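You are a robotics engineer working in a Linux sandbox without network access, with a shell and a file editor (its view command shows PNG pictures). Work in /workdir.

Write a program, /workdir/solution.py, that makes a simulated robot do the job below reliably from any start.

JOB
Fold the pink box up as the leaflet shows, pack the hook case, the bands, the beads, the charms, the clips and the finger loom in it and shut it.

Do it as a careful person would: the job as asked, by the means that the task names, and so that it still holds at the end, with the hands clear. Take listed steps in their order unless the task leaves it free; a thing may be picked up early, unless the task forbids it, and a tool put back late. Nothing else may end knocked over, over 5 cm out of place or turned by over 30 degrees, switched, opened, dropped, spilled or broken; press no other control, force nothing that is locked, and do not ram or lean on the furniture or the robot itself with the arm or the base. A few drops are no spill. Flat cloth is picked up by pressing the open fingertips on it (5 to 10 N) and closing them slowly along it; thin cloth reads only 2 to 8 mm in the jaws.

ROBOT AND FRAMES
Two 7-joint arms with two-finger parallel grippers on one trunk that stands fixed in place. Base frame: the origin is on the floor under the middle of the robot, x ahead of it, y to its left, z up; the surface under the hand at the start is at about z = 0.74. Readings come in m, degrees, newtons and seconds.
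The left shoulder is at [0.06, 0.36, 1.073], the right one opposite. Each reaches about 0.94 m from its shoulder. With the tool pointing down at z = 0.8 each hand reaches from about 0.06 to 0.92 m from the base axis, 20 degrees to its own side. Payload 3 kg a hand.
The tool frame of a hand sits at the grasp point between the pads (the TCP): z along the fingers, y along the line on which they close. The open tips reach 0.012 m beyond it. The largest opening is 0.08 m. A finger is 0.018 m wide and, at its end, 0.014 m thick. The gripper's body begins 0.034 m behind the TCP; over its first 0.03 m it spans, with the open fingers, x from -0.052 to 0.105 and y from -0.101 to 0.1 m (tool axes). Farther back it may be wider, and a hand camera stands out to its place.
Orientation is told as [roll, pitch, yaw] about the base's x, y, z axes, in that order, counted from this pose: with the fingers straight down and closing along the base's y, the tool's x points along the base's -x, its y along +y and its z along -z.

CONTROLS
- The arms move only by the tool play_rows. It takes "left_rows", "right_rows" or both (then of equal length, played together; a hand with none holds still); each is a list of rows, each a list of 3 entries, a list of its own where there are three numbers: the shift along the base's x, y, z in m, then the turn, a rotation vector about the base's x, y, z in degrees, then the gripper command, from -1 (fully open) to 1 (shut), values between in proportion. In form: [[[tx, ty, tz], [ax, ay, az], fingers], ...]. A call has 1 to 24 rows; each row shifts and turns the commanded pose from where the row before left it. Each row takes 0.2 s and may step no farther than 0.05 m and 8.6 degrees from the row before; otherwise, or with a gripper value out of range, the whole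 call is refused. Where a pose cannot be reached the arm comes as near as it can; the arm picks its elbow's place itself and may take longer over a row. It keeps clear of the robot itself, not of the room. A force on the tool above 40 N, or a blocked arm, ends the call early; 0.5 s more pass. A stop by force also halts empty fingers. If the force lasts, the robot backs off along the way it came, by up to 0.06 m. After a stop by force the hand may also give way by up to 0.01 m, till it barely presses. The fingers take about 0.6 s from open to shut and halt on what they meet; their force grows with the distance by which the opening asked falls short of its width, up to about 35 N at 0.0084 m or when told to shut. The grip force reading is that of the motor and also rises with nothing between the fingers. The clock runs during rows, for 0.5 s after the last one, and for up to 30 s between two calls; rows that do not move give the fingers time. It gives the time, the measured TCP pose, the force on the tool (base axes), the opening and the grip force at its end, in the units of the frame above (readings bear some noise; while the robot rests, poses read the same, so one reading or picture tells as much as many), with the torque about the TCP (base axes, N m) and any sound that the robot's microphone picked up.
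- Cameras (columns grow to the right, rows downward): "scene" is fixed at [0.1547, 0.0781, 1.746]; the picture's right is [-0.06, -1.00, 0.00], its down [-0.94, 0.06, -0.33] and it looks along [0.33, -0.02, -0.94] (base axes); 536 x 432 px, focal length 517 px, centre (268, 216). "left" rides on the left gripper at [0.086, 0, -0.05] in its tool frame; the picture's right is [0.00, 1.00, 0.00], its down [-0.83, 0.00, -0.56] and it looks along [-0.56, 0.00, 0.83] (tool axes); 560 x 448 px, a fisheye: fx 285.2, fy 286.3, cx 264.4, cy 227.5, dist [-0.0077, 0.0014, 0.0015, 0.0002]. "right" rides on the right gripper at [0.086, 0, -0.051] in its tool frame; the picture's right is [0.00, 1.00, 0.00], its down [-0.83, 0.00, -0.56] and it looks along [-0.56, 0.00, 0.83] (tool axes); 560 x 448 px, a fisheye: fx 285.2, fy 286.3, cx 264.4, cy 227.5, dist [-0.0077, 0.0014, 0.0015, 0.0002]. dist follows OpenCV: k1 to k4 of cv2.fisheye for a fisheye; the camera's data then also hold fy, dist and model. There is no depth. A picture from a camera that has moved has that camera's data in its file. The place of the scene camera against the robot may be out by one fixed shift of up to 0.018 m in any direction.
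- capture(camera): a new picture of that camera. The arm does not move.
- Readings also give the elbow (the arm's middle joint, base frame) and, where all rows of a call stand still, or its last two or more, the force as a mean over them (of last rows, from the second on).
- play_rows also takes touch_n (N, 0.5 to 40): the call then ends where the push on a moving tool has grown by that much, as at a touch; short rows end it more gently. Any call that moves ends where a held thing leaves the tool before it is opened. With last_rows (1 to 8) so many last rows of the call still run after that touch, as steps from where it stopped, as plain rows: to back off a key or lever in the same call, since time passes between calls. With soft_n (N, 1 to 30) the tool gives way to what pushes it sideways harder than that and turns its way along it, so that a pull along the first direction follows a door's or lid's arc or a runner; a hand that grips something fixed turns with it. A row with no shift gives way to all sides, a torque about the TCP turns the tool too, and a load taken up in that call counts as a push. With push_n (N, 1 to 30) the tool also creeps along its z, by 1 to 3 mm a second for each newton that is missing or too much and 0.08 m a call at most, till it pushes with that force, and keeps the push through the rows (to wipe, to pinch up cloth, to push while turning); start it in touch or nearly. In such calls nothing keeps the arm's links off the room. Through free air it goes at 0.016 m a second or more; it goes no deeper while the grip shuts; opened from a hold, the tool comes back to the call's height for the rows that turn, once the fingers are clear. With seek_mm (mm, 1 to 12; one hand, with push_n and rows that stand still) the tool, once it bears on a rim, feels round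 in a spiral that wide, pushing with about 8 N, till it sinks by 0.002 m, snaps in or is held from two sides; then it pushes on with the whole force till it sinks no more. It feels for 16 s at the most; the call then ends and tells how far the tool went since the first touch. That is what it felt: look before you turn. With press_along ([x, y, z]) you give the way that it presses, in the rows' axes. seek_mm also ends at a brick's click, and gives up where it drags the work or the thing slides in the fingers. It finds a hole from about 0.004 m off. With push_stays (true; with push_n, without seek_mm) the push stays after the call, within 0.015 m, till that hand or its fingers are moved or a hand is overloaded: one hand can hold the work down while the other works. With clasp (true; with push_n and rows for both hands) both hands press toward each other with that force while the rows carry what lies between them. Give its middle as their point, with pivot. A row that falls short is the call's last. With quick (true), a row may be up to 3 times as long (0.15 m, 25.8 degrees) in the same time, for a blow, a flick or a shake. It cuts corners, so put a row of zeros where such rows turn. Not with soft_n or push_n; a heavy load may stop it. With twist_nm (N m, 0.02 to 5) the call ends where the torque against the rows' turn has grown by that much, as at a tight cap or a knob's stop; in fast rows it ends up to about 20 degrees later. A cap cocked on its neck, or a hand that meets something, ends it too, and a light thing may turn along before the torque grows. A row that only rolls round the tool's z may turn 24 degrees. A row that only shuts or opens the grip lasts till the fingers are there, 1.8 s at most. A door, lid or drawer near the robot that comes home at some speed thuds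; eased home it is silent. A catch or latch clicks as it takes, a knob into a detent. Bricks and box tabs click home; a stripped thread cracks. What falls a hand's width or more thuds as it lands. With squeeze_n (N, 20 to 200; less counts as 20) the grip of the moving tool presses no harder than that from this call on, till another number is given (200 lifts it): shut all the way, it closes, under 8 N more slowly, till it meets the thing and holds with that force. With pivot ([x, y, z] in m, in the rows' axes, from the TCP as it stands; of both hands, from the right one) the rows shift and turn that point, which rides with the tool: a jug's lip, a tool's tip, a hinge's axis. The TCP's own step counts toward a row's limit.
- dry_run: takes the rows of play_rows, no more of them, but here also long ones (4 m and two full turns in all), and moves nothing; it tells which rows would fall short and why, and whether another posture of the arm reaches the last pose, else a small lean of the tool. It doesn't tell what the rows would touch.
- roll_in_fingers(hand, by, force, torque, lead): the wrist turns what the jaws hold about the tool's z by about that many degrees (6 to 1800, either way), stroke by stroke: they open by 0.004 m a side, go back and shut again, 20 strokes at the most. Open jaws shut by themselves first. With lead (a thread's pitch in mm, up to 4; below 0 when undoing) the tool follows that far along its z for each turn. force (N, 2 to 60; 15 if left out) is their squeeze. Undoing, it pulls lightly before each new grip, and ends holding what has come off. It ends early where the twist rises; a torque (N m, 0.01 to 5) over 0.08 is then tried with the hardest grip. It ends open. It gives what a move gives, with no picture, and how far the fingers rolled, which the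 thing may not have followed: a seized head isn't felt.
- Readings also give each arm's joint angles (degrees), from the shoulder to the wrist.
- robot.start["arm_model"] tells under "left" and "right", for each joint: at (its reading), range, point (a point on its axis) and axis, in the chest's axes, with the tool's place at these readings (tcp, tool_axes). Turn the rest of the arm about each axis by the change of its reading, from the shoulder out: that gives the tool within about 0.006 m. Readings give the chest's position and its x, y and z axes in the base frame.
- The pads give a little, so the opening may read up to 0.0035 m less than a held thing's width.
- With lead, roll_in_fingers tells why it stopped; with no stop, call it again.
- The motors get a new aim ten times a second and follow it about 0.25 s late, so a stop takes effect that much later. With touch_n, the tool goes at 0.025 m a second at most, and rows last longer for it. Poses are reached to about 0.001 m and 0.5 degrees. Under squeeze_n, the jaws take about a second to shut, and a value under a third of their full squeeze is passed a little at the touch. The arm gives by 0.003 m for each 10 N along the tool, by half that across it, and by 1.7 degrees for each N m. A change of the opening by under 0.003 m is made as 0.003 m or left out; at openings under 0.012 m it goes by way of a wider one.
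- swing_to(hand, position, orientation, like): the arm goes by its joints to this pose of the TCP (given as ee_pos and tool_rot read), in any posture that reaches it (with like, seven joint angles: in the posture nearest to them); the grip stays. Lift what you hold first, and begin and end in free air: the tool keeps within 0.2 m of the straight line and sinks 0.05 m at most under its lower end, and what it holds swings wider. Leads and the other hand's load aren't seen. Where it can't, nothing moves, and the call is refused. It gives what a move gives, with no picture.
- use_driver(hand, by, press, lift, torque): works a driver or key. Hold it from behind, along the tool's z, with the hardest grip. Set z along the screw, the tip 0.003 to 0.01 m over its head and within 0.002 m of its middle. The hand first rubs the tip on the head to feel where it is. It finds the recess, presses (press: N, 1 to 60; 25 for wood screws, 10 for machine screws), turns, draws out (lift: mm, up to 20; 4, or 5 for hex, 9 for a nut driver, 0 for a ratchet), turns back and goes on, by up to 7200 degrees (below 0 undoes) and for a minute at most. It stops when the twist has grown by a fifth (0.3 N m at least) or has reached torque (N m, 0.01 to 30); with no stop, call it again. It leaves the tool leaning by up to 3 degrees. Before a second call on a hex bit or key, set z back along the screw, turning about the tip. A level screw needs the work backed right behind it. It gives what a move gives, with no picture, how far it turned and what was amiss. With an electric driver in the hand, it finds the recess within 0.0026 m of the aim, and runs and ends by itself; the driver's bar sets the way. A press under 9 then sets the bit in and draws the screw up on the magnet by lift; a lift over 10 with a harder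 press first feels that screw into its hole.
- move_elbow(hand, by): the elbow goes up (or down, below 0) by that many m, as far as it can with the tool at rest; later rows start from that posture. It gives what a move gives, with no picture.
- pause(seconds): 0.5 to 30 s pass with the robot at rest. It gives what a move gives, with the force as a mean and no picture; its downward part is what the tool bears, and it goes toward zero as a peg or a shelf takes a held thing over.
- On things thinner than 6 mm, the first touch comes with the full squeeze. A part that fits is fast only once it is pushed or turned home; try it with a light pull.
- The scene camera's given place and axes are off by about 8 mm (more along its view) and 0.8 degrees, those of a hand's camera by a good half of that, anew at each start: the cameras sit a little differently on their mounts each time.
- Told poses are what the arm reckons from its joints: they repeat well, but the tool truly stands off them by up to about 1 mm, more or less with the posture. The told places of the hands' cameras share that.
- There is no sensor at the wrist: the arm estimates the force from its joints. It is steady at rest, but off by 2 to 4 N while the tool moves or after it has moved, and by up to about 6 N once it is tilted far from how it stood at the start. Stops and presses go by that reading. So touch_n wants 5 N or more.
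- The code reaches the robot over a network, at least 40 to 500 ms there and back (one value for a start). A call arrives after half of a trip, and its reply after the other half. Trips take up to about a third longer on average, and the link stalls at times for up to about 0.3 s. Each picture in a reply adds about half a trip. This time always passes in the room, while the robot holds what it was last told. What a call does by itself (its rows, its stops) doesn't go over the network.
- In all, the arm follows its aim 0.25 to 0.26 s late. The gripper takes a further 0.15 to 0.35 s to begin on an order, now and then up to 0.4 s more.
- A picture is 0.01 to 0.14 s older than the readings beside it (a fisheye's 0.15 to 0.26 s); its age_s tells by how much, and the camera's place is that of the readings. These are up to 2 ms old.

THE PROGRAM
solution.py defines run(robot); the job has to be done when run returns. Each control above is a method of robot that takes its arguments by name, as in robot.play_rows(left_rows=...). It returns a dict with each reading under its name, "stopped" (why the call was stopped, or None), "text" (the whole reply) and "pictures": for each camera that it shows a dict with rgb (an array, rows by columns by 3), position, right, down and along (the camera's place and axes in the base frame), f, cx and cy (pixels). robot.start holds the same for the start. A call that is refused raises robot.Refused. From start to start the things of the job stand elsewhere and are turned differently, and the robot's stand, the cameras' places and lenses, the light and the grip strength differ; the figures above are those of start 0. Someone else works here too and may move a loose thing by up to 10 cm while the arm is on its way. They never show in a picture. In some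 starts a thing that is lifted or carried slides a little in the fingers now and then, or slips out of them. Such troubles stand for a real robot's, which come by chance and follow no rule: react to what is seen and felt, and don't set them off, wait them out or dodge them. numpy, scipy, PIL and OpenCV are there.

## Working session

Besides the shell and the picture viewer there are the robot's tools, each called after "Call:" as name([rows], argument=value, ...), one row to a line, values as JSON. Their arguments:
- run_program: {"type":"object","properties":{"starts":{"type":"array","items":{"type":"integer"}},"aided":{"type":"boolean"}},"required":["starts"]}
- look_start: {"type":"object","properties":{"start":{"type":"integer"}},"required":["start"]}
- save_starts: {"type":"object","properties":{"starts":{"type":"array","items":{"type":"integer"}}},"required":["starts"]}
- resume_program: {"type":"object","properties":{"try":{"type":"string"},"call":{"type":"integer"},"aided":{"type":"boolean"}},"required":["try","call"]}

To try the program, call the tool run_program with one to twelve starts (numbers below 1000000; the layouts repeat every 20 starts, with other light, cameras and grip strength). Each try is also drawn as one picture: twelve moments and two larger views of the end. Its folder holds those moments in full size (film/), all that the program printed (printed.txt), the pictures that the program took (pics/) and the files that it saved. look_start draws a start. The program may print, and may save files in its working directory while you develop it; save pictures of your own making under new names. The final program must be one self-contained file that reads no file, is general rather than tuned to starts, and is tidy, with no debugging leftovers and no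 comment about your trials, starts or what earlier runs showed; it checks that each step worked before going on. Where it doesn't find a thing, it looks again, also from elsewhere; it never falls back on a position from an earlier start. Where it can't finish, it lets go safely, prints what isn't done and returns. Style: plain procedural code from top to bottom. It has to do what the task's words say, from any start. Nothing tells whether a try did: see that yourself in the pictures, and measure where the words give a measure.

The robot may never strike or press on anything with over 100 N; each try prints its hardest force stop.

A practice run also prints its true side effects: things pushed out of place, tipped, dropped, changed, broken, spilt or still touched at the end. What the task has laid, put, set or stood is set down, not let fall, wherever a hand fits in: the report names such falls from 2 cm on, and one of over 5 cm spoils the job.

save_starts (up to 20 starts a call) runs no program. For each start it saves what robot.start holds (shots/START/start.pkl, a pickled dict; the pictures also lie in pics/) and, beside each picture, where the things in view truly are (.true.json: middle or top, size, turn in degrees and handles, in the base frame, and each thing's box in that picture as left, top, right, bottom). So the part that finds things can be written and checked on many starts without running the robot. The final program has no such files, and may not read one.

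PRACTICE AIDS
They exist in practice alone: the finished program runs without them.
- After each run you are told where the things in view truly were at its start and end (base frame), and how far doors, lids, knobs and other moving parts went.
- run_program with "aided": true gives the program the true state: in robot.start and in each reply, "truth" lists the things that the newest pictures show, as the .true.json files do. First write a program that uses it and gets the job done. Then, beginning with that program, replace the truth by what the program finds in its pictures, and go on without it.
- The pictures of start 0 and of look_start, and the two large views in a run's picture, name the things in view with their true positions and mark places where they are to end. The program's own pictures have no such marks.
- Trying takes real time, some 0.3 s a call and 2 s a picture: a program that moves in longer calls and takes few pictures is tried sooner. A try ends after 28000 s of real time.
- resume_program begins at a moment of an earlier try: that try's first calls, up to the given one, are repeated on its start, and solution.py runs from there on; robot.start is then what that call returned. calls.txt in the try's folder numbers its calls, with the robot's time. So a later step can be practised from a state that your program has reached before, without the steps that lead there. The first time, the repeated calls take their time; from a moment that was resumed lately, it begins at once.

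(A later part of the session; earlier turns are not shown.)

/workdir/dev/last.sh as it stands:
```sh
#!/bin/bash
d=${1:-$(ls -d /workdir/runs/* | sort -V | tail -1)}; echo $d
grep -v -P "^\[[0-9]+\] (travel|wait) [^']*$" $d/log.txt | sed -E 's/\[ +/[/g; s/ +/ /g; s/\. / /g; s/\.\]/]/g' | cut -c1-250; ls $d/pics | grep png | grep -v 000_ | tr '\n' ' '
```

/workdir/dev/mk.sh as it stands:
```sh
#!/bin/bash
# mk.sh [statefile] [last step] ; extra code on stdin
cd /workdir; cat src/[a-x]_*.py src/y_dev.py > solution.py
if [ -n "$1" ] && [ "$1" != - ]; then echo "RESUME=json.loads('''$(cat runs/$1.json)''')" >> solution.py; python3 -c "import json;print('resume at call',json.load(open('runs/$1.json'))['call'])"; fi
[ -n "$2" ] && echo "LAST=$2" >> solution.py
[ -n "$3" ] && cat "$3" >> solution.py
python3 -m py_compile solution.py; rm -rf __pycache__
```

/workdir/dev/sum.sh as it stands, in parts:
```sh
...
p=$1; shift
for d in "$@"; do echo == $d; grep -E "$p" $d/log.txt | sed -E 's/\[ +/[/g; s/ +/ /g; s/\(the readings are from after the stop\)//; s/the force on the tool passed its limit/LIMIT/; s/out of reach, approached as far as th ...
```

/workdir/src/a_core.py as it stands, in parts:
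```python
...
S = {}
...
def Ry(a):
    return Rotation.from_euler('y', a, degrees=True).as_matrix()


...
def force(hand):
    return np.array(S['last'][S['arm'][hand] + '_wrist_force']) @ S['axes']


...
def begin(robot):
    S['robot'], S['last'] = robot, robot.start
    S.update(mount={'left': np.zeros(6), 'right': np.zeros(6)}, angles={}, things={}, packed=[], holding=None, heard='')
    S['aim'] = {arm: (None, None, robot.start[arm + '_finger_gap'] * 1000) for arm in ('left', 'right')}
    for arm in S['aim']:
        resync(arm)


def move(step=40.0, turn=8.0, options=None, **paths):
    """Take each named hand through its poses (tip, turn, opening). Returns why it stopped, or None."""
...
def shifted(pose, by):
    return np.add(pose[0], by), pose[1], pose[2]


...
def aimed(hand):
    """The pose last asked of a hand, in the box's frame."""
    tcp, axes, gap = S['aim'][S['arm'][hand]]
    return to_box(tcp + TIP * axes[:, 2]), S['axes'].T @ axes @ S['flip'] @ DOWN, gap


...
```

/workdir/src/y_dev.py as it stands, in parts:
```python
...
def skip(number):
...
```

```bash
cd /workdir; grep -E "roll_front" runs/06[4-8]_*/log.txt | grep -E "wait<roll_front|click|changed by" | sed -E 's/runs\///; s/\/log.txt//; s/ +/ /g; s/stopped in row [0-9]+ \([a-z]+ hand\): the force on the tool changed by as much as was asked[^"]*/TOUCH/' | cut -c1-200
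```

```text
064_start0:[173] wait<roll_front fafrea=91 nefrea=91 frwa=91 wato=98 inwa=20 |[ 1 -1 1] 1 0
064_start17:[175] wait<roll_front fafrea=91 nefrea=91 frwa=91 wato=98 inwa=21 |[1 0 1] -0 0
064_start3:[198] wait<roll_front fafrea=92 nefrea=93 frwa=91 wato=98 inwa=21 |[ 0 -1 1] -1 0
064_start5:[202] wait<roll_front fafrea=90 nefrea=90 frwa=91 wato=98 inwa=24 |[-1 -1 1] 0 0
065_start5:[202] wait<roll_front fafrea=94 nefrea=94 frwa=91 wato=91 inwa=30 |[-1 -1 1] 0 0
065_start5:[208] roll_front<attempt f[ 0.9 -68.2 7.1] F[-6 -4 26] g9 ['heard: click, click'] fafrea=90 nefrea=90 frwa=90 wato=80 inwa=100 |[-1 0 2] 0 0
066_start0:[247] wait<roll_front fafrea=94 nefrea=94 frwa=91 wato=80 inwa=41 |[1 0 1] 1 0
066_start0:[252] roll_front<attempt f[ 1.2 -68.2 4.7] F[-3 -6 26] g9 ['heard: click, click'] fafrea=90 nefrea=90 frwa=90 wato=81 inwa=100 |[1 1 2] 1 0
066_start14:[198] wait<roll_front fafrea=90 nefrea=90 frwa=90 wato=98 inwa=25 |[ 0 -1 1] -1 0
066_start14:[204] roll_front<attempt f[ 0.8 -66.8 7. ] F[-2 -4 21] g9 ['heard: click, click'] fafrea=90 nefrea=90 frwa=90 wato=80 inwa=100 |[0 2 2] 0 0
066_start19:[237] wait<roll_front fafrea=93 nefrea=93 frwa=90 wato=62 inwa=64 |[1 0 1] 0 0
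066_start19:[243] roll_front<attempt f[ 1. -68.3 5.6] F[-2 0 4] g9 ["TOUCH"] fafrea=90 nefrea=90 frwa=90 wato=75 inwa=106 |[2 0 2] 0 0
066_start6:[202] wait<roll_front fafrea=91 nefrea=90 frwa=90 wato=89 inwa=36 |[0 0 1] -0 0
066_start6:[208] roll_front<attempt f[ 0.6 -68. 5.5] F[-2 -7 25] g9 ['heard: click, click'] fafrea=90 nefrea=90 frwa=90 wato=80 inwa=100 |[1 0 1] -0 0
066_start8:[223] wait<roll_front fafrea=92 nefrea=92 frwa=91 wato=97 inwa=20 |[0 0 1] 1 0
066_start8:[229] roll_front<attempt f[ 0.8 -68.2 4.9] F[-2 -6 19] g9 ['heard: click, click'] fafrea=90 nefrea=90 frwa=90 wato=81 inwa=100 |[0 1 2] 1 0
068_start102:[168] wait<roll_front fafrea=94 nefrea=94 frwa=91 wato=77 inwa=46 |[ 0 -1 1] -0 0
068_start102:[175] roll_front<attempt f[ -0.1 -68.3 7.8] F[-1 2 -1] g9 ['heard: click, click', "TOUCH"] fafrea=90 nefrea=90 frwa=90 wato=80 inwa=100 |[1 0 2] -0 0
068_start106:[227] wait<roll_front fafrea=90 nefrea=90 frwa=90 wato=97 inwa=23 |[0 0 1] -0 0
068_start106:[233] roll_front<attempt f[ 0.5 -68. 4.7] F[-2 0 2] g9 ['heard: click, click', "TOUCH"] fafrea=90 frwa=90 wato=83 inwa=98 |[0 1 1] -0 0
068_start115:[219] wait<roll_front fafrea=94 nefrea=94 frwa=91 wato=81 inwa=42 |[ 0 -1 1] -0 0
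068_start115:[224] roll_front<attempt f[ -0.7 -67.6 4.8] F[-1 1 2] g9 ['heard: click, click', "TOUCH"] fafrea=90 nefrea=90 frwa=90 wato=82 inwa=99 |[0 0 2] -0 0
068_start118:[204] wait<roll_front fafrea=90 frwa=90 wato=98 inwa=23 |[ 2 -1 1] 0 0
068_start118:[209] roll_front<attempt f[ 0.3 -68.3 7.2] F[-1 -1 1] g9 ['heard: click, click', "TOUCH"] fafrea=90 frwa=90 wato=80 inwa=100 |[2 0 2] 0 0
068_start119:[221] wait<roll_front fafrea=90 nefrea=90 frwa=88 wato=69 inwa=58 |[-1 1 1] 0 0
068_start119:[226] roll_front<attempt f[ -0.3 -67.5 5.4] F[ 0 -1 0] g9 ['heard: click, click', "TOUCH"] fafrea=90 nefrea=90 frwa=90 wato=80 inwa=100 |[-1 1 2] 0 0
068_start128:[213] wait<roll_front fafrea=94 nefrea=94 frwa=91 wato=80 inwa=43 |[ 1 -1 1] 0 0
068_start128:[219] roll_front<attempt f[ 0.8 -68. 6.6] F[-6 -5 25] g9 ['heard: click, click'] fafrea=90 nefrea=90 frwa=90 wato=81 inwa=99 |[1 1 2] 0 0
```

```bash
cd /workdir; grep -E "roll_front|lock_front" runs/066_start19/log.txt | sed -E 's/ +/ /g' | cut -c1-100,200-330 | head -24; cat > dev/x1.py <<'E'
def run(robot):
    begin(robot); skip(0)
    S['angles'].update({'wall top':0,'inner wall':0})
    S['aim'][S['arm']['front']]=(*S['aim'][S['arm']['front']][:2],0)
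    for i in range(6):
        move(step=1.5, front=[shifted(aimed('front'), [0, 0, -2])])
        if force('front')[2]>30: break
    p=aimed('front')
    for a in (3,-3,6,-6,0):
        move(turn=2, front=[(p[0],Ry(a)@p[1],0)])
E
dev/mk.sh 072_start207/state4 4 dev/x1.py
```

```text
[230] hold_down<roll_front l[ -0.1 165.3 4.1] F[ 0 3 16] g70 |[ 0 -1 1] 0 0
[231] hold_down<roll_front l[ -0.1 165.4 4.2] F[-1 3 14] g70 |[ 0 -1 1] 0 0
[232] travel<roll_front f[ -1.2 -152.4 76.6] F[-1 1 -1] g43 |[ 0 -2 2] 0 0
[233] travel<roll_front f[ -1. -152.6 56.7] F[-3 0 -2] g43 |[ 0 -2 1] 0 0
[234] roll_front<attempt f[ -1.2 -68.7 49. ] F[-1 1 3] g44 fafrea=98 nefrea=98 frwa=90 wato=59 inwa=
[235] roll_front<attempt f[ -1.7 -54.3 28.9] F[ 0 -1 1] g39 ['stopped in row 23 (right hand): the heto=62 inwa=64 |[ 0 -1 1] 0 0
[236] roll_front<attempt f[ -0.2 -53.6 28.7] F[-1 -1 2] g39 fafrea=93 nefrea=93 frwa=90 wato=62 inwa
[237] wait<roll_front fafrea=93 nefrea=93 frwa=90 wato=62 inwa=64 |[1 0 1] 0 0
[238] roll_front<attempt f[ -0.1 -57.9 9.6] F[-1 1 2] g29 fafrea=89 nefrea=89 frwa=88 wato=78 inwa=7
[239] roll_front<attempt f[ -0.1 -65.5 9.1] F[-1 1 1] g16 ['stopped in row 6 (right hand): the held 68 inwa=104 |[1 0 2] 0 0
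[240] roll_front<attempt f[ -0.1 -65.6 9.1] F[-1 0 1] g16 fafrea=90 nefrea=90 frwa=89 wato=68 inwa=1
[241] roll_front<attempt f[ 0.8 -68.2 9.1] F[-1 1 0] g9 fafrea=90 nefrea=90 frwa=90 wato=70 inwa=111
[242] grip<roll_front f[ 0.8 -68.2 9.1] F[-1 1 0] g9 fafrea=90 nefrea=90 frwa=90 wato=70 inwa=111 |[
[243] roll_front<attempt f[ 1. -68.3 5.6] F[-2 0 4] g9 ["stopped in row 8 (right hand): the force onong as the tool go"] fafrea=90 nefrea=90 frwa=90 wato=75 inwa=106 |[2 0 2] 0 0
[244] grip<roll_front f[ -0.1 -68.6 5.8] F[0 0 1] g30 fafrea=90 nefrea=90 frwa=90 wato=74 inwa=105 |
[245] travel<lock_front f[ -1.3 -64.6 76.1] F[-1 2 1] g60 fafrea=90 nefrea=90 frwa=90 wato=74 inwa=1
[246] travel<lock_front f[ -0.8 -65. 56.2] F[-1 1 0] g60 fafrea=90 nefrea=90 frwa=90 wato=74 inwa=10
[247] lock_front<attempt f[ -0.7 -63.4 50. ] F[-9 -1 34] g60 ['heard: click, click'] fafrea=90 nefre
resume at call 145
```

Call:
resume_program(try="072_start207", call=180, aided=true)

```text
start 207: the program ran to its end; ended at 379 s after 11 calls; force stops 0; side effects: kit box front is still touched; kit box inner is still touched; kit box lid is still touched; picture: runs/073_start207/film.png
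truly, at the start (base frame, m): pink box middle [0.417, -0.03, 0.741], turned -7.0 degrees; hook case middle [0.51, -0.269, 0.748], turned 162.0 degrees; pink box inside top [0.418, -0.028, 0.743], turned -7.0 degrees; bands middle [0.278, 0.28, 0.75], turned 161.0 degrees; beads middle [0.457, 0.384, 0.75], turned -170.0 degrees; charms middle [0.366, 0.335, 0.75], turned -110.0 degrees; clips middle [0.28, -0.238, 0.748], turned 170.0 degrees; finger loom middle [0.356, -0.253, 0.751], turned 25.0 degrees; pink box inner wall middle [0.4, -0.177, 0.741], turned to 0.0 degrees (shut 90.0, open 0.0); pink box right front ear middle [0.511, -0.139, 0.741], turned to -0.0 degrees (shut 90.0, open 0.0); pink box wall top middle [0.403, -0.151, 0.741], turned to -0.0 degrees (shut 90.0, open 0.0); pink box front wall middle [0.407, -0.124, 0.741], turned to -0.0 degrees (shut 90.0, open 0.0); pink box lid flap middle [0.448, 0.239, 0.741], turned to 0.0 degrees (shut 90.0, open 0.0); pink box right side middle [0.522, -0.042, 0.741], turned to -0.0 degrees (shut 90.0, open 0.0); pink box right lid wing middle [0.533, 0.146, 0.741], turned to 0.0 degrees (shut 90.0, open 0.0); pink box left front ear middle [0.302, -0.114, 0.741], turned to -0.0 degrees (shut 90.0, open 0.0)
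truly, at the end (base frame, m): pink box middle [0.433, -0.029, 0.742], turned -1.0 degrees; hook case middle [0.461, -0.339, 0.748], turned 180.0 degrees; pink box inside top [0.433, -0.028, 0.743], turned -1.0 degrees; beads middle [0.457, 0.384, 0.75], turned -170.0 degrees; charms middle [0.366, 0.335, 0.75], turned -110.0 degrees; clips middle [0.28, -0.238, 0.748], turned 170.0 degrees; finger loom middle [0.441, -0.42, 0.751], turned 0.0 degrees; pink box front wall middle [0.432, -0.101, 0.765], turned to 89.6 degrees (shut 90.0, open 0.0); pink box inner wall middle [0.432, -0.095, 0.766], turned to 99.1 degrees (shut 90.0, open 0.0); pink box lid middle [0.437, 0.156, 0.742], turned to 0.1 degrees (shut 90.0, open 0.0); pink box wall top middle [0.432, -0.098, 0.789], turned to 81.4 degrees (shut 90.0, open 0.0); pink box right front ear middle [0.485, -0.099, 0.766], turned to 89.6 degrees (shut 90.0, open 0.0); pink box left front ear middle [0.379, -0.097, 0.766], turned to 89.6 degrees (shut 90.0, open 0.0); pink box back wall middle [0.435, 0.066, 0.742], turned to -0.4 degrees (shut 90.0, open 0.0); pink box right lid wing middle [0.532, 0.157, 0.742], turned to 0.7 degrees (shut 90.0, open 0.0); pink box left lid wing middle [0.343, 0.161, 0.742], turned to 0.7 degrees (shut 90.0, open 0.0)
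truly, parts that move: pink box inner wall turns from 90 (shut) to 0 (open) degrees: 0 at the start, 0 to 110.5 on the way, 99.1 at the end; pink box right front ear turns from 90 (shut) to 0 (open) degrees: -0 at the start, -19.7 to 147.8 on the way, 89.6 at the end; pink box wall top turns from 90 (shut) to 0 (open) degrees: -0 at the start, -0.2 to 81.4 on the way, 81.4 at the end; pink box front wall turns from 90 (shut) to 0 (open) degrees: -0 at the start, -0 to 91.8 on the way, 89.6 at the end; pink box lid flap turns from 90 (shut) to 0 (open) degrees: 0 at the start, 0 to 0.1 on the way, 0 at the end; pink box right side turns from 90 (shut) to 0 (open) degrees: -0 at the start, -0 to 145.1 on the way, 84.5 at the end; pink box right lid wing turns from 90 (shut) to 0 (open) degrees: 0 at the start, 0 to 0.7 on the way, 0.7 at the end; pink box left front ear turns from 90 (shut) to 0 (open) degrees: -0 at the start, -19.5 to 146.9 on the way, 89.6 at the end
```

```bash
cd /workdir; dev/last.sh
```

```text
/workdir/runs/073_start207
[146] f[0.6 -67.5 7.2] F[0 0 -1] g9 fafrea=90 nefrea=90 frwa=90 wato=70 inwa=110 |[0 1 2] 0 0
[147] f[0.7 -67.5 6.7] F[0 -1 3] g9 fafrea=90 nefrea=90 frwa=90 wato=70 inwa=110 |[0 1 1] 0 0
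[148] f[0.8 -67.4 6.7] F[-1 -2 10] g9 fafrea=90 nefrea=90 frwa=90 wato=70 inwa=110 |[0 1 1] 0 0
[149] f[0.8 -67.4 6.7] F[-2 -3 15] g9 fafrea=90 nefrea=90 frwa=90 wato=70 inwa=110 |[0 1 1] 0 0
[150] f[0.8 -67.2 6.7] F[-2 -5 21] g9 fafrea=90 nefrea=90 frwa=90 wato=70 inwa=110 |[0 1 1] 0 0
[151] f[0.9 -67.2 6.6] F[-3 -6 24] g9 fafrea=90 nefrea=90 frwa=90 wato=70 inwa=110 |[0 1 1] 0 0
[152] f[0.3 -67.1 5.8] F[-5 -4 24] g9 fafrea=90 nefrea=90 frwa=90 wato=71 inwa=110 |[0 1 2] 0 0
[153] f[1.6 -66.9 5.2] F[3 -3 21] g9 fafrea=90 nefrea=90 frwa=90 wato=72 inwa=108 |[0 2 2] 0 0
[154] f[0.3 -65.9 5.1] F[-7 -1 21] g9 fafrea=90 nefrea=90 frwa=90 wato=78 inwa=102 |[2 2 2] 0 0
[155] f[2.4 -65.8 4.7] F[6 1 21] g9 ['heard: click, click'] fafrea=90 nefrea=90 frwa=90 wato=81 inwa=99 |[1 3 2] 0 0
[156] f[1.8 -66.1 4.4] F[-1 -1 20] g9 fafrea=90 nefrea=90 frwa=90 wato=81 inwa=99 |[1 3 2] 0 0ls: cannot access '/workdir/runs/073_start207/pics': No such file or directory
```

```bash
cd /workdir; grep -h -o -E "heard: [a-z, ]*" runs/0[5-7]*/log.txt | sort | uniq -c; for r in runs/068_* runs/072_*; do echo $r $(grep -E "grip<roll_front" $r/log.txt | tail -1 | grep -o -E "wato=[0-9]+ inwa=[0-9]+") / $(grep -E "lock_front<" $r/log.txt | tail -1 | grep -o -E "wato=[0-9]+ inwa=[0-9]+") / $(grep END $r/log.txt); done; grep -E "PRINT|MOVED|TILT|LIMIT|passed its limit" runs/072_*/log.txt | cut -c1-260
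```

```text
     23 heard: click, click
runs/068_start102 wato=80 inwa=99 / wato=89 inwa=90 / END t=715 fasi=89 nesi=89 fafrea=90 nefrea=90 fabaea=89 nebaea=89 frwa=89 wato=88 inwa=91 bawa=87 li=94 fawi=88 newi=88 fl=86
runs/068_start106 wato=83 inwa=96 / wato=90 inwa=89 / END t=838 fasi=90 nesi=90 fafrea=90 nefrea=90 fabaea=94 nebaea=92 frwa=89 wato=94 inwa=85 bawa=86 li=77 fawi=89 newi=88 fl=55
runs/068_start115 wato=82 inwa=97 / wato=89 inwa=90 / END t=856 fasi=89 nesi=89 fafrea=90 nefrea=90 fabaea=90 nebaea=90 frwa=89 wato=88 inwa=91 bawa=87 li=94 fawi=88 newi=91 fl=86
runs/068_start118 wato=80 inwa=99 / wato=89 inwa=90 / END t=888 fasi=89 nesi=89 fafrea=90 nefrea=90 fabaea=92 nebaea=93 frwa=89 wato=91 inwa=88 bawa=90 li=75 fawi=90 newi=88 fl=69
runs/068_start119 wato=80 inwa=99 / wato=90 inwa=90 / END t=853 fasi=89 nesi=89 fafrea=90 nefrea=90 fabaea=89 nebaea=89 frwa=89 wato=88 inwa=91 bawa=87 li=93 fawi=88 newi=88 fl=87
runs/068_start128 wato=81 inwa=98 / wato=88 inwa=91 / END t=729 fasi=89 nesi=89 fafrea=90 nefrea=90 fabaea=90 nebaea=90 frwa=89 wato=87 inwa=92 bawa=88 li=92 fawi=87 newi=89 fl=88
runs/072_start201 wato=80 inwa=98 / wato=89 inwa=90 / END t=864 fasi=89 nesi=89 fafrea=90 nefrea=90 fabaea=89 nebaea=89 frwa=89 wato=88 inwa=91 bawa=87 li=93 fawi=91 newi=98 fl=87
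runs/072_start203 wato=81 inwa=98 / wato=90 inwa=89 / END t=754 fasi=89 nesi=90 fafrea=90 nefrea=90 fabaea=89 nebaea=89 frwa=89 wato=89 inwa=90 bawa=87 li=93 fawi=92 newi=97 fl=87
runs/072_start204 / wato=89 inwa=90 / END t=1113 fasi=89 nesi=89 fafrea=90 nefrea=90 fabaea=90 nebaea=90 frwa=89 wato=87 inwa=92 bawa=87 li=93 fawi=92 newi=98 fl=86
runs/072_start205 wato=80 inwa=99 / wato=88 inwa=91 / END t=869 fasi=89 nesi=89 fafrea=90 nefrea=90 fabaea=89 nebaea=89 frwa=89 wato=88 inwa=92 bawa=87 li=93 fawi=93 newi=98 fl=87
runs/072_start207 wato=56 inwa=102 / wato=38 inwa=85 / END t=531 fasi=86 nesi=84 fafrea=84 nefrea=84 fabaea=91 nebaea=91 frwa=51 wato=38 inwa=71 bawa=-0 li=0 fawi=1 newi=1 fl=1
runs/072_start209 wato=81 inwa=98 / wato=89 inwa=90 / END t=772 fasi=89 nesi=89 fafrea=90 nefrea=90 fabaea=89 nebaea=89 frwa=89 wato=88 inwa=91 bawa=87 li=93 fawi=92 newi=90 fl=87
runs/072_start201/log.txt:[51] slide_blank<attempt l[73.9 68.   3.2] F[-3  0  0] g10 f[ -15.2 -195.3    3.4] F[-2  0  2] g0 ['stopped in row 12 (left hand): the force on the tool passed its limit at 40 N (the readings are from after the stop); the commanded po
runs/072_start201/log.txt:PRINT Trying again: a hand ran into something.
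runs/072_start201/log.txt:PRINT The hook case slipped out of the fingers.
runs/072_start201/log.txt:PRINT The box is folded, packed and shut.
runs/072_start203/log.txt:PRINT The box is folded, packed and shut.
runs/072_start204/log.txt:PRINT Trying again: the near side would not come up from the table.
runs/072_start204/log.txt:PRINT Trying again: the inner wall would not come down.
runs/072_start204/log.txt:PRINT Trying again: the inner wall would not come down.
runs/072_start204/log.txt:[245] attempt<fold_front l[  0.2 160.7  18.8] F[-2 -1  1] g69 f[  1.1 -66.2  22. ] F[ 2  0 -2] g32   MOVED pink box [ 0.  0. 16.] fafrea=89 nefrea=89 frwa=86 wato=43 inwa=104 |[ 0 -6 18] 0 2
runs/072_start204/log.txt:[246] travel<lock_front f[  0.1 -64.   75.2] F[ 0 -1  0] g60   MOVED pink box [ -1.   6. -16.] wato=45 inwa=66 |[-1  0  2] 1 0
runs/072_start204/log.txt:[350] raise_edge<crease_wing l[-116.6  196.1    1.7] F[-2  0 -1] g20 ['stopped in row 3 (left hand): the force on the tool passed its limit at 40 N (the readings are from after the stop); the commanded pose is now the measured one']  
runs/072_start204/log.txt:PRINT Trying again: a hand ran into something.
runs/072_start204/log.txt:PRINT The box is folded, packed and shut.
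runs/072_start205/log.txt:PRINT The box is folded, packed and shut.
runs/072_start207/log.txt:[226] travel<lock_front f[ -0.7 -64.8  75.8] F[1 0 0] g60   MOVED pink box [ -2. -12.   0.] wato=38 inwa=71 |[  1 -13   2] -0 0
runs/072_start207/log.txt:PRINT Stopped: the tabs have not clicked home. Not done: rolling the front wall, folding the wings and the flap, packing, shutting the lid.
runs/072_start209/log.txt:PRINT The box is folded, packed and shut.
```

```bash
cd /workdir; f(){ sed -E 's/\[ +/[/g; s/ +/ /g; s/\(the readings are from after the stop\)//; s/; the commanded pose[^]]*//' | cut -c1-260; }; grep -E "^\[(4[0-9]|5[0-9])\]|PLACE" runs/072_start201/log.txt | grep -v travel | f; echo; grep -E "^\[(34[2-9]|35[0-4])\]" runs/072_start204/log.txt | f; echo; grep -B14 "near side would not" runs/072_start204/log.txt | f
```

```text
PLACE [536. -35. 0.] edge 386.0 leaflet [857. -154.4 805.8 262.4] mirror 1
[41] cap right |[0 -1 1] -0 0
[42] cap left |[0 -1 1] -0 0
[42] SEEN [513.8 49.1 20.3] 0.93 err [-0.2 1.1] 0.3 
[45] hold_down<slide_blank f[30.7 -110.3 3.3] F[-3 0 10] g0 |[0 -1 2] -0 0
[46] hold_down<slide_blank f[30.7 -110.2 3.3] F[-2 0 8] g0 |[0 -1 2] -0 0
[49] hold_down<slide_blank l[28.9 170.1 3.3] F[-2 3 10] g0 |[1 -1 2] -0 0
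[50] hold_down<slide_blank l[28.9 170.1 3.3] F[-2 3 8] g0 |[1 -1 2] -0 0
[51] slide_blank<attempt l[73.9 68. 3.2] F[-3 0 0] g10 f[-15.2 -195.3 3.4] F[-2 0 2] g0 ['stopped in row 12 (left hand): the force on the tool passed its limit at 40 N ] |[-1 -75 2] -15 0
[52] attempt<place_blank l[76.2 69.7 18.3] F[-2 1 -1] g0 f[-14.9 -194.4 18.3] F[1 1 -2] g0 |[-1 -75 2] -15 0
[54] cap right |[-1 -75 2] -15 0
[55] cap left |[-1 -75 2] -15 0
[55] SEEN [538.6 -20.2 5.5] 0.91 err [-0.4 1.8] 0.5 
[58] hold_down<slide_blank f[30.6 -109.1 3.1] F[-2 -1 11] g0 |[0 -2 2] -0 0
[59] hold_down<slide_blank f[30.7 -109. 3.1] F[-2 -1 8] g0 |[0 -2 2] -0 0

[342] catch_edge<raise_edge l[-132.6 196.4 1.7] F[0 3 2] g20 |[4 0 2] 0 0
[343] catch_edge<raise_edge l[-132.6 196.3 1.5] F[0 4 7] g20 |[4 0 2] 0 0
[344] catch_edge<raise_edge l[-124.2 195. 1.3] F[-7 3 9] g20 |[4 0 2] 0 0
[345] catch_edge<raise_edge l[-122.2 194.9 1.6] F[-12 3 10] g20 |[4 0 2] 0 0
[346] catch_edge<raise_edge l[-121.8 194.8 2.1] F[-10 2 3] g20 |[4 0 2] 0 0
[347] catch_edge<raise_edge l[-121.3 195.1 4.6] F[-10 0 -1] g20 |[4 0 2] 0 0
[348] catch_edge<raise_edge l[-121.3 195.1 4.6] F[-10 0 -1] g20 |[4 0 2] 0 0
[349] catch_edge<raise_edge l[-115.6 196.3 8.4] F[-15 2 -2] g20 newi=16 |[6 0 2] -1 0
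[350] raise_edge<crease_wing l[-116.6 196.1 1.7] F[-2 0 -1] g20 ['stopped in row 3 (left hand): the force on the tool passed its limit at 40 N ] |[6 -1 1] -1 0
[351] attempt<fold_lid_edges l[-116.2 196.1 16.7] F[-2 0 0] g20 f[41.9 198.2 20.6] F[2 -2 -1] g70 |[6 -1 2] -1 0
[352] travel<pictures f[0.5 -150.3 189.8] F[2 -1 -1] g80 l[1.1 199.8 190.4] F[1 1 0] g79 |[6 -1 2] -1 0
[353] cap right |[6 -1 2] -1 0
[354] cap left |[6 -1 2] -1 0
[354] SEEN [571. -112. -0.6] 0.86 err [-0. 1.] 0.4 newi=2/2

[100] catch_edge<raise_edge l[-145.2 -1.3 -1. ] F[-1 1 1] g20 |[1 0 1] 0 0
[101] catch_edge<raise_edge l[-145.1 -1.3 -0.9] F[-1 1 1] g20 |[1 0 1] 0 0
[102] catch_edge<raise_edge l[-143.8 -1.6 -1.2] F[-28 5 6] g19 |[1 0 1] 0 0
[103] catch_edge<raise_edge l[-144.1 -1.4 -0.4] F[-23 0 -7] g20 |[1 0 1] 0 0
[104] catch_edge<raise_edge l[-132.4 -0.4 13.7] F[0 1 0] g20 |[1 0 1] 0 0
[105] raise_edge<start_side l[-152.4 -0.5 14.5] F[-2 2 0] g20 |[1 0 1] 0 0
[106] travel<catch_edge l[-144.8 -0.6 25.4] F[0 1 -1] g20 |[1 0 1] 0 0
[107] travel<catch_edge l[-145.2 -1.1 5.4] F[-1 1 0] g20 |[1 0 1] 0 0
[108] catch_edge<raise_edge l[-145.2 -1.3 -1.2] F[0 0 0] g20 |[1 0 1] 0 0
[109] catch_edge<raise_edge l[-144.8 -1.5 -1.7] F[-1 0 1] g20 |[1 0 1] 0 0
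[110] catch_edge<raise_edge l[-143.8 -1.2 -2.2] F[-27 6 7] g19 |[1 0 1] 0 0
[111] catch_edge<raise_edge l[-144.4 -0.9 -1.2] F[-23 2 -9] g20 |[1 0 1] 0 0
[112] catch_edge<raise_edge l[-132.4 -0.9 14.8] F[-2 -1 -1] g20 |[1 0 1] 0 0
[113] raise_edge<start_side l[-151.8 -0.9 15.5] F[-1 -1 -1] g20 |[1 0 1] 0 0
PRINT Trying again: the near side would not come up from the table.
```

```bash
cd /workdir; sed -n 110,490p src/b_see.py; grep PLACE runs/0{66,68,72}*/log.txt
```

```text
def silhouette(view, placed, names=PANELS):
    mask = np.zeros(view['pink'].shape, np.uint8)
    for name in names:
        cv2.fillConvexPoly(mask, cv2.convexHull(np.int32(project(view, rim_in_room(view, placed, [name])[0]) * 8)), 1, shift=3)
    return cv2.morphologyEx(mask, cv2.MORPH_CLOSE, np.ones((7, 7)))


def rim_in_picture(view, rim):
    """The rim's pixels, its outward normals there, and how many pixels a mm of the panel covers along them."""
    pixels = project(view, rim[0])
    out, along = project(view, rim[0] + rim[1]) - pixels, project(view, rim[0] + rim[2]) - pixels
    normals = along[:, ::-1] * [1, -1] / (np.linalg.norm(along, axis=1, keepdims=True) + 1e-9)
    scale = np.sum(out * normals, 1)
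    return pixels, normals * np.sign(scale)[:, None], np.abs(scale)


def find_steps(view, pixels, normals, reach):
    """Along each normal, the place within reach where pink ends, and whether there is one."""
    offsets = np.arange(-reach - 3, reach + 3.1, 0.5)
    line = pixels[:, None] + offsets[:, None] * normals[:, None]
    profile, bright = sample(view['pink'], line), sample(view['bright'], line)
    fall = profile[:, :-4] - profile[:, 4:]
    best = 4 + np.argmax((fall * (1 - 0.5 * (offsets[2:-2] / (reach + 1)) ** 2))[:, 4:-4], 1)
    at = np.arange(len(pixels))
    weights = np.maximum(np.stack([fall[at, best + k] for k in range(-3, 4)], 1) - 0.4 * fall[at, best][:, None], 1e-6)
    middle = offsets[best + 2] + 0.5 * (weights @ np.arange(-3, 4)) / weights.sum(1)
    inside, outside = profile[at, best - 3], profile[at, best + 7]
    good = (inside > 0.05 * bright[at, best - 3]) & (outside < 0.5 * inside) & in_view(view, line).all(1)
    return pixels + middle[:, None] * normals, good


def fit_box(views, pose, angles, free=(), reaches=(8, 4, 2), calibrate=False):
    """Fit the box's pose, the free angles and, if asked, the cameras' mounts to the box's outline in the pictures.

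    Returns the pose, the angles and the share of the outline in view that was found where they put it."""
    def unpack(x):
        if calibrate:
            S['mount'] = {'left': x[-12:-6], 'right': x[-6:]}
        return placings(x[:3], {**angles, **dict(zip(free, x[3:]))})

    def misses(x):
        placed = unpack(x)
        parts = [np.sum((project(view, rim_in_room(view, placed)[0][good]) - found[good]) * normals[good], 1)
                 for view, (found, good, normals, _) in zip(views, marks)]
        return np.concatenate(parts + [(x - guess) / spread])

    guess = np.array([*pose, *(angles[name] for name in free), *([0] * 12 if calibrate else [])], float)
    spread = np.array([100, 100, 50] + [10] * len(free) + ([4, 4, 4, 0.5, 0.5, 0.5] * 2 if calibrate else []))
    x = np.concatenate([guess[:-12], S['mount']['left'], S['mount']['right']]) if calibrate else guess
    for reach in reaches:
        placed, marks = unpack(x), []
        for view in views:
            pixels, normals, scale = rim_in_picture(view, rim_in_room(view, placed))
            found, good = find_steps(view, pixels, normals, reach)
            beyond = (pixels + 2.5 * normals)[:, None]
            usable = (scale > 0.25) & (in_view(view, beyond) & (sample(silhouette(view, placed), beyond) < 0.1))[:, 0]
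            marks.append((found, good & usable, normals, usable))
        x = least_squares(misses, x, loss='cauchy', f_scale=reach / 4, max_nfev=8, ftol=1e-4).x
    close = np.sum(np.abs(misses(x)[:-len(x)]) < 1.5)
    S['dbg'] = marks, misses(x)[:-len(x)]  #DEV
    return x[:3], {**angles, **dict(zip(free, x[3:]))}, close / max(sum(mark[3].sum() for mark in marks), 30)


def borne_by(name):
    """A panel and all that hang on it."""
    return [name] + [each for child, panel in PANELS.items() if panel[0] == name for each in borne_by(child)]


def free_rim(name):
    """Which points of a panel's rim lie on a cut edge and not on a crease."""
    creases = [PANELS[each][1:3] for each in PANELS if each != 'base' and name in (each, PANELS[each][0])]
    return np.all([np.abs((RIMS[name][0][:, :2] - hinge) @ way) > 1 for hinge, way in creases], 0)


def search_angle(views, pose, angles, name, choices):
    """The angle at which a panel and those it bears cover the pink best, with their cut edges along edges in the pictures."""
    names = borne_by(name)
    free = np.concatenate([free_rim(each) for each in names])
    scores = np.zeros(len(choices))
    for view in views:
        rest = silhouette(view, placings(pose, angles), [each for each in PANELS if each not in names])
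        worth = (is_pink(view['rgb']) * 2 - 1) * view['clear'] * (1 - rest)
        for number, angle in enumerate(choices):
            placed = placings(pose, {**angles, name: angle})
            rim = rim_in_room(view, placed, names)[:, free]
            pixels, normals, _ = rim_in_picture(view, rim)
            line = pixels[:, None] + np.array([-1.5, 1.5])[:, None] * normals[:, None]
            change = np.diff(np.log(sample(view['rgb'], line) + 10), axis=1)[:, 0]
            edge = np.clip((np.abs(change[:, 1]) + 2 * np.maximum(change[:, 1] - change[:, 0], 0)) / 0.2, 0, 1)
            length = np.linalg.norm(project(view, rim[0] + rim[2]) - pixels, axis=1) * in_view(view, line).all(1)
            scores[number] += (edge - 0.2) @ length + worth[silhouette(view, placed, names) > 0].sum() / 25
    S['scores'] = scores  #DEV
    return float(choices[np.argmax(scores)])


GRID = 2.0
PLAN = np.stack([*np.meshgrid(np.arange(100, 950, GRID), np.arange(-750, 750, GRID), indexing='ij')], -1)


def from_above(views, z, plan=PLAN):
    """The pictures laid out on a level plane, each spot taken from the camera that sees it most steeply."""
    points = np.dstack([plan, np.full(plan.shape[:2], TABLE + z)])
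    rgb, steepest = np.zeros(points.shape, np.float32), np.zeros(plan.shape[:2])
    for view in views:
        pixels = project(view, points)
        steep = in_view(view, pixels) * (view['place'][2] - TABLE) / np.linalg.norm(points - view['place'], axis=2)
        better = steep > steepest
        rgb[better], steepest[better] = sample(view['rgb'], pixels)[better], steep[better]
    return rgb


def is_pink(rgb):
    red, green, blue = np.moveaxis(rgb, -1, 0)
    return (red + blue - 2 * green > 0.065 * (red + green + blue + 30)) & (red > 0.95 * blue) & (red > 1.1 * green)


def guess_box(views, angles, yaws):
    """The box's rough pose, from the largest pink patch on the table."""
    pink = cv2.morphologyEx(np.uint8(is_pink(from_above(views, 3))), cv2.MORPH_OPEN, np.ones((5, 5)))
    count, labels, stats, _ = cv2.connectedComponentsWithStats(cv2.morphologyEx(pink, cv2.MORPH_CLOSE, np.ones((7, 7))))
    if count < 2:
        return None
    patch = np.pad(np.float32(labels == 1 + np.argmax(stats[1:, 4]))[::2, ::2], 80)
    best = (0, None)
    for yaw in yaws:
        stencil = np.zeros((161, 161), np.float32)
        for name, (turn, shift) in placings([0, 0, yaw], angles).items():
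            corners = (RIMS[name][0] @ turn.T + shift)[:, 1::-1] / (2 * GRID) + 80
            cv2.fillConvexPoly(stencil, cv2.convexHull(np.int32(np.round(corners))), 1)
        _, overlap, _, (column, row) = cv2.minMaxLoc(cv2.matchTemplate(patch, stencil, cv2.TM_CCORR))
        if overlap / stencil.sum() > best[0]:
            best = overlap / stencil.sum(), np.array([*(PLAN[0, 0] + np.array([row, column]) * 2 * GRID), yaw])
    return best[1]


# ---------------------------------------------------------------- seeing the table and the things

def step_map(views, contrast):
    """How much the colour changes along x at each spot of the table, by that measure. Also tells where it was seen."""
    total, count = np.zeros(PLAN.shape[:2]), np.zeros(PLAN.shape[:2])
    for view in views:
        rgb = from_above([view], 0)
        near, far = rgb[:-4] + 10, rgb[4:] + 10
        seen = (near[..., 0] > 10) & (far[..., 0] > 10) & ~is_pink(near) & ~is_pink(far)
        seen &= np.linalg.norm(PLAN[2:-2] - view['place'][:2], axis=2) < 1.7 * (view['place'][2] - TABLE)
        total[2:-2] += seen * contrast(np.log(far / near))
        count[2:-2] += seen
    return np.float32(total / np.maximum(count, 1)), np.float32(count > 0)


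def sheared(image, yaw):
    """A map of the table with lines of that yaw made level; rows tell where they cross y = 0."""
    x = PLAN[..., 0] - np.tan(np.radians(yaw)) * PLAN[..., 1]
    return sample(image, (np.dstack([PLAN[..., 1], x]) - PLAN[0, 0, ::-1]) / GRID)


def find_leaflet(views, beyond):
    """The two ends of the leaflet's foot: a straight border, farther than that x, with white behind it."""
    steps, _ = step_map(views, lambda change: np.clip(change[..., :2].mean(-1) / 0.25, -0.5, 1))
    best = (0.3, None)
    for yaw in range(-30, 31):
        along = cv2.blur(sheared(steps, yaw), (int(420 * cos(yaw) / GRID), 1), borderType=cv2.BORDER_CONSTANT)
        x = PLAN[..., 0] - np.tan(np.radians(yaw)) * PLAN[..., 1]
        at = np.unravel_index(np.argmax(along * (x > beyond)), x.shape)
        if along[at] > best[0]:
            best = along[at], [x[at], PLAN[at][1]] + np.outer([-210, 210], [-sin(yaw), cos(yaw)])
    S['q'] = best[0]  #DEV
    return best[1]


def find_table_edge(views, before):
    """The table's front edge: the last long straight border short of that x. Returns its x at y = 0 and its slope."""
    steps, seen = step_map(views, lambda change: np.clip(np.abs(change).max(-1) / 0.15, 0, 1))
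    steps, seen = steps * (np.abs(PLAN[..., 1]) < 500), seen * (np.abs(PLAN[..., 1]) < 500)
    yaws, rows = np.arange(-12, 12.1, 0.5), np.sum(PLAN[:, 0, 0] < before)
    shares = np.array([sheared(steps, yaw).sum(1) / np.maximum(sheared(seen, yaw).sum(1), 200) for yaw in yaws])[:, :rows]
    last = np.nonzero(shares.max(0) > 0.8 * shares.max())[0][-1]
    shares[:, :max(last - 5, 0)] = 0
    turn, row = np.unravel_index(np.argmax(shares), shares.shape)
    S['q'] = shares.max()  #DEV
    return PLAN[row, 0, 0], -np.tan(np.radians(yaws[turn]))


def disc(radius, *heights):
    return np.array([[radius * cos(a), radius * sin(a), z] for a in range(0, 360, 10) for z in heights])


def block(length, width, *heights):
    return np.array([[x * length / 2, y * width / 2, z] for x in (-1, 1) for y in (-1, 1) for z in heights])


# hue: the range of its colour in degrees; shape: the coloured part; grip: the width between the jaws
THINGS = {
    'hook case': dict(hue=(196, 235), shape=block(100, 20, 0, 17), grip=20, length=100),
    'finger loom': dict(hue=(80, 145), shape=np.vstack([block(52, 26, 0, 7), block(28, 4, 23)]), grip=26, length=52),
    'clips': dict(hue=(155, 196), shape=disc(16, 17), grip=36, length=36),
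    'bands': dict(hue=(80, 145), shape=disc(21.5, 14, 21), grip=43, length=43),
    'beads': dict(hue=(10, 38), shape=disc(21.5, 14, 21), grip=43, length=43),
    'charms': dict(hue=(250, 305), shape=disc(21.5, 14, 21), grip=43, length=43),
}
COMPASS = disc(1, 0)[:, :2]


def onto_plane(view, pixels, z):
    place, axes = camera_pose(view)
    flat = (pixels - view['centre']) / view['focal']
    bent = angle = np.linalg.norm(flat, axis=-1, keepdims=True) + 1e-9
    for _ in range(3):
        angle = bent / (1 + sum(k * angle ** (2 * i + 2) for i, k in enumerate(view['dist'])))
    rays = np.concatenate([flat / bent * np.sin(angle), np.cos(angle)], -1) @ axes
    return place[:2] + rays[..., :2] * (TABLE + z - place[2]) / np.minimum(rays[..., 2:], -1e-3)


def fit_thing(view, shape, outline, floor):
    """The pose at which a shape has that outline in the picture, and by how many mm it is off."""
    place, top = camera_pose(view)[0], floor + shape[:, 2].max()
    points = onto_plane(view, outline, top)
    extent = (points @ COMPASS.T).max(0)

    def misses(x):
        body = shape @ Rz(x[2]).T + [x[0], x[1], TABLE + floor] - place
        shadow = place[:2] + body[:, :2] * (TABLE + top - place[2]) / body[:, 2:]
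        return np.append((shadow @ COMPASS.T).max(0) + x[3] - extent, 2 * x[3])

    middle, (a, b), yaw = cv2.minAreaRect(np.float32(points))
    fit = least_squares(misses, [*middle, yaw + 90 * (b > a), 0], max_nfev=10)
    return fit.x[:3], np.sqrt(np.mean(fit.fun ** 2))


def colour_outlines(view, name, least):
    """The convex outlines of the patches that have a thing's hue, at that saturation or more."""
    hue, strength, value = cv2.split(cv2.cvtColor(view['rgb'], cv2.COLOR_RGB2HSV))
    low, high = THINGS[name]['hue']
    mask = np.uint8((hue > low) & (hue < high) & (strength > least) & (value > 25))
    patches = cv2.findContours(cv2.morphologyEx(mask, cv2.MORPH_CLOSE, np.ones((3, 3))), cv2.RETR_EXTERNAL, cv2.CHAIN_APPROX_SIMPLE)[0]
    return [hull for hull in map(cv2.convexHull, patches) if cv2.contourArea(hull) > 80]


def floors_at(name, spot):
    """The heights on which a thing may lie there: the table, the tray's floor or another thing in the tray."""
    if 'inner wall' not in S['angles'] or np.abs(to_box([*spot, TABLE])).max() > 82:
        return [0]
    return [3] if name in S['packed'] else [3, 22]


def find_thing(views, name):
    """A thing's x, y, yaw and the height it lies on, from the picture that shows it best, or None."""
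    thing, best = THINGS[name], (np.inf, None)
    for view in views:
        for least in (0.2, 0.3, 0.45):
            for outline in colour_outlines(view, name, least):
                outline = np.float32(outline)
                if not in_view(view, outline + [[-3, -3], [3, 3], [3, -3], [-3, 3]]).all():
                    continue
                middle, size, _ = cv2.minAreaRect(np.float32(onto_plane(view, outline[:, 0], 20)))
                for floor in floors_at(name, middle) if abs(max(size) / thing['length'] - 1) < 0.3 else []:
                    pose, error = fit_thing(view, thing['shape'], outline[:, 0], floor)
                    distance = np.linalg.norm([*pose[:2], TABLE] - view['place'])
                    if error < 1.2 + distance / 400 and on_table(pose) and distance < 550:
                        best = min(best, ((error + 0.5) * distance, (*pose, floor)))
    return None if best[1] is None else np.array(best[1])


def on_table(spot, margin=0.0):
    return S['edge'][0] + S['edge'][1] * spot[1] + margin < spot[0] < 900 and abs(spot[1]) < 680


def clutter_map(views):
    """For each spot of the table, the share of its surroundings that is not plain."""
    busy, seen = np.zeros(PLAN.shape[:2], np.float32), np.zeros(PLAN.shape[:2], np.uint8)
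    for view in views:
        light = np.log(from_above([view], 0).sum(2) + 30)
        near = np.linalg.norm(PLAN - view['place'][:2], axis=2) < 1.3 * (view['place'][2] - TABLE)
        inside = cv2.erode(np.uint8((light > 3.5) & near), np.ones((5, 5)))
        busy = np.maximum(busy, inside * (cv2.morphologyEx(light, cv2.MORPH_GRADIENT, np.ones((3, 3))) > 0.22))
        seen |= inside
    return cv2.blur(np.float32(np.maximum(busy, 1 - seen)), (55, 55))


# ---------------------------------------------------------------- looking

SWINGS = {'side': np.arange(0, 121, 2), 'ear': np.arange(-20, 125, 2), 'wall': np.arange(0, 95, 2),
          'top': np.arange(0, 95, 3), 'wing': np.arange(0, 131, 2), 'flap': np.arange(0, 121, 2),
          'lid': np.arange(0, 101, 2)}


def over(x, y, z, turn):
    return np.array([x, y, z], float), Rz(turn), 80


def pictures(**goals):
    travel(**goals)
    return [photograph(S['arm'][hand]) for hand in goals]


def fit_folds(views, pose, moved):
    pose, angles, _ = fit_box(views, pose, S['angles'], reaches=(12, 6, 3))
    for name in moved:
        angles[name] = search_angle(views, pose, angles, name, SWINGS[name.split()[-1]])
    return fit_box(views, pose, angles, [name for name in moved if 'ear' not in name.split()], (5, 2))


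def locate(views, moved=()):
    """Bring the box's pose, and the angles of the panels that were moved, up to date. Tells whether that worked."""
    fit = fit_folds(views, S['pose'], moved)
    elsewhere = guess_box(views, fit[1], S['pose'][2] + np.arange(-45, 46, 3)) if fit[2] < 0.75 else None
    if elsewhere is not None:
        fit = max(fit, fit_folds(views, elsewhere, moved), key=lambda each: each[2])
    seen(*fit, moved)  #DEV
    if fit[2] < 0.5:
        return False
    S['pose'], S['angles'] = fit[:2]
    set_frame(*S['pose'], S['mirror'])
    return True


def note_things(views):
    for name in THINGS:
        found = find_thing(views, name)
        if found is not None:
            S['things'][name] = found


def look(*moved):
    """Look at the box from both ends, if need be from elsewhere too."""
    keep_elbows_out()
    for x, z in ((0, 190), (-50, 250), (-100, 210)):
        views = pictures(front=over(x, -150, z, 90), lid=over(x, 200, z, -90))
        if locate(views, moved):
            note_things(views)
            return views
    raise Trouble('the box cannot be made out')


def search_for(name):
    """Look for a thing near where it was, then all over the table."""
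    spots = [(x, y) for x in (470, 380, 560) for y in (400, -370, 130, -130)]
    if name in S['things']:
        last = S['things'][name][:2]
        spots = [last + [-40, 60], last + [-90, -60]] + sorted(spots, key=lambda spot: np.linalg.norm(last - spot))
    for x, y in spots:
        x, y, _ = to_box([np.clip(x, 330, S['leaflet'][:, 0].min() - 40), y, 0])
        hand = 'lid' if y > 0 else 'front'
        retire(other(hand))
        found = find_thing(pictures(**{hand: over(x, y, 210, 0)}), name)
        if found is not None:
            S['things'][name] = found
            return
    raise Trouble(f'the {name} cannot be found')


def survey():
    """Find the blank, the leaflet, the table's edge and the things, and how the cameras sit on their mounts."""
    set_frame(420, 0, 0, 1)
    swing_elbow_out('left', [0.5, 0.2, 0.98])
    swing_elbow_out('right', [0.5, -0.2, 0.98])
    views = []
    for x, y, z, turn in ((0, 170, 230, 0), (0, 200, 250, 90), (-20, 420, 250, 90), (50, 420, 230, 0), (-30, 170, 270, 45)):
        views += pictures(lid=over(x, y, z, -turn), front=over(x, -y, z, turn))
        pose = guess_box(views, {}, range(-180, 180, 3)) if len(views) >= 8 else None
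        if pose is not None:
            pose, _, share = fit_box(views, pose, {}, reaches=(14, 8, 4, 2), calibrate=True)
            if share > 0.7:
                break
    else:
        raise Trouble('the blank cannot be found')
    S['pose'] = np.array([*pose[:2], (pose[2] + 90) % 180 - 90])
    S['leaflet'], S['edge'] = find_leaflet(views, pose[0] + 80), find_table_edge(views, pose[0])
    if S['leaflet'] is None:
        raise Trouble('the leaflet cannot be found')
    S['clutter'] = clutter_map(views)
    mirror = 1 if cos(pose[2]) > 0 else -1
    S['place'] = np.array([min(max(S['edge'][0] + 150, 430), S['leaflet'][:, 0].min() - 190), -35 * mirror, 0])
    set_frame(*S['place'], mirror)
    note_things(views)
    for name in THINGS:
        if name not in S['things']:
            search_for(name)
runs/066_start0/log.txt:PLACE [536. -35.   0.] edge 386.0 leaflet [ 767.  -185.5  796.3  233.5] mirror 1
runs/066_start14/log.txt:PLACE [536. -35.   0.] edge 386.0 leaflet [739.5 -30.  746.8 390. ] mirror 1
runs/066_start15/log.txt:PLACE [341.8 -35.    0. ] edge 236.0 leaflet [ 531.8 -195.9  647.6  207.9] mirror 1
runs/066_start18/log.txt:PLACE [430  35   0] edge 236.0 leaflet [ 680.5 -211.2  643.9  207.2] mirror -1
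runs/066_start19/log.txt:PLACE [349.2 -35.    0. ] edge 236.0 leaflet [ 539.2 -144.8  647.9  260.8] mirror 1
runs/066_start2/log.txt:PLACE [401.5 -35.    0. ] edge 286.0 leaflet [ 591.5 -342.1  671.6   70.1] mirror 1
runs/066_start6/log.txt:PLACE [401.8 -35.    0. ] edge 236.0 leaflet [591.8 -20.8 635.7 396.8] mirror 1
runs/066_start8/log.txt:PLACE [534. -35.   0.] edge 384.0 leaflet [ 840.4 -103.4  774.7  311.4] mirror 1
runs/068_start102/log.txt:PLACE [399.9 -35.    0. ] edge 284.0 leaflet [ 589.9 -340.1  670.    72.1] mirror 1
runs/068_start106/log.txt:PLACE [401.8 -35.    0. ] edge 236.0 leaflet [591.8 -20.8 635.7 396.8] mirror 1
runs/068_start115/log.txt:PLACE [341.8 -35.    0. ] edge 236.0 leaflet [ 531.8 -195.9  647.6  207.9] mirror 1
runs/068_start118/log.txt:PLACE [430  35   0] edge 236.0 leaflet [ 680.3 -209.2  643.7  209.2] mirror -1
runs/068_start119/log.txt:PLACE [352.7 -35.    0. ] edge 238.0 leaflet [ 542.7 -146.8  651.4  258.8] mirror 1
runs/068_start128/log.txt:PLACE [534. -35.   0.] edge 384.0 leaflet [833.7 -99.4 768.  315.4] mirror 1
runs/072_start201/log.txt:PLACE [536. -35.   0.] edge 386.0 leaflet [ 857.  -154.4  805.8  262.4] mirror 1
runs/072_start203/log.txt:PLACE [486.  35.   0.] edge 336.0 leaflet [799.2   3.4 704.7 412.6] mirror -1
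runs/072_start204/log.txt:PLACE [565. -35.   0.] edge 434.0 leaflet [ 755.  -294.8  798.9  122.8] mirror 1
runs/072_start205/log.txt:PLACE [536. -35.   0.] edge 386.0 leaflet [ 762.  -304.8  805.9  112.8] mirror 1
runs/072_start207/log.txt:PLACE [430 -35   0] edge 236.0 leaflet [637.  -84.8 710.  328.8] mirror 1
runs/072_start209/log.txt:PLACE [436. -35.   0.] edge 286.0 leaflet [674.7 -10.8 797.5 390.8] mirror 1
```

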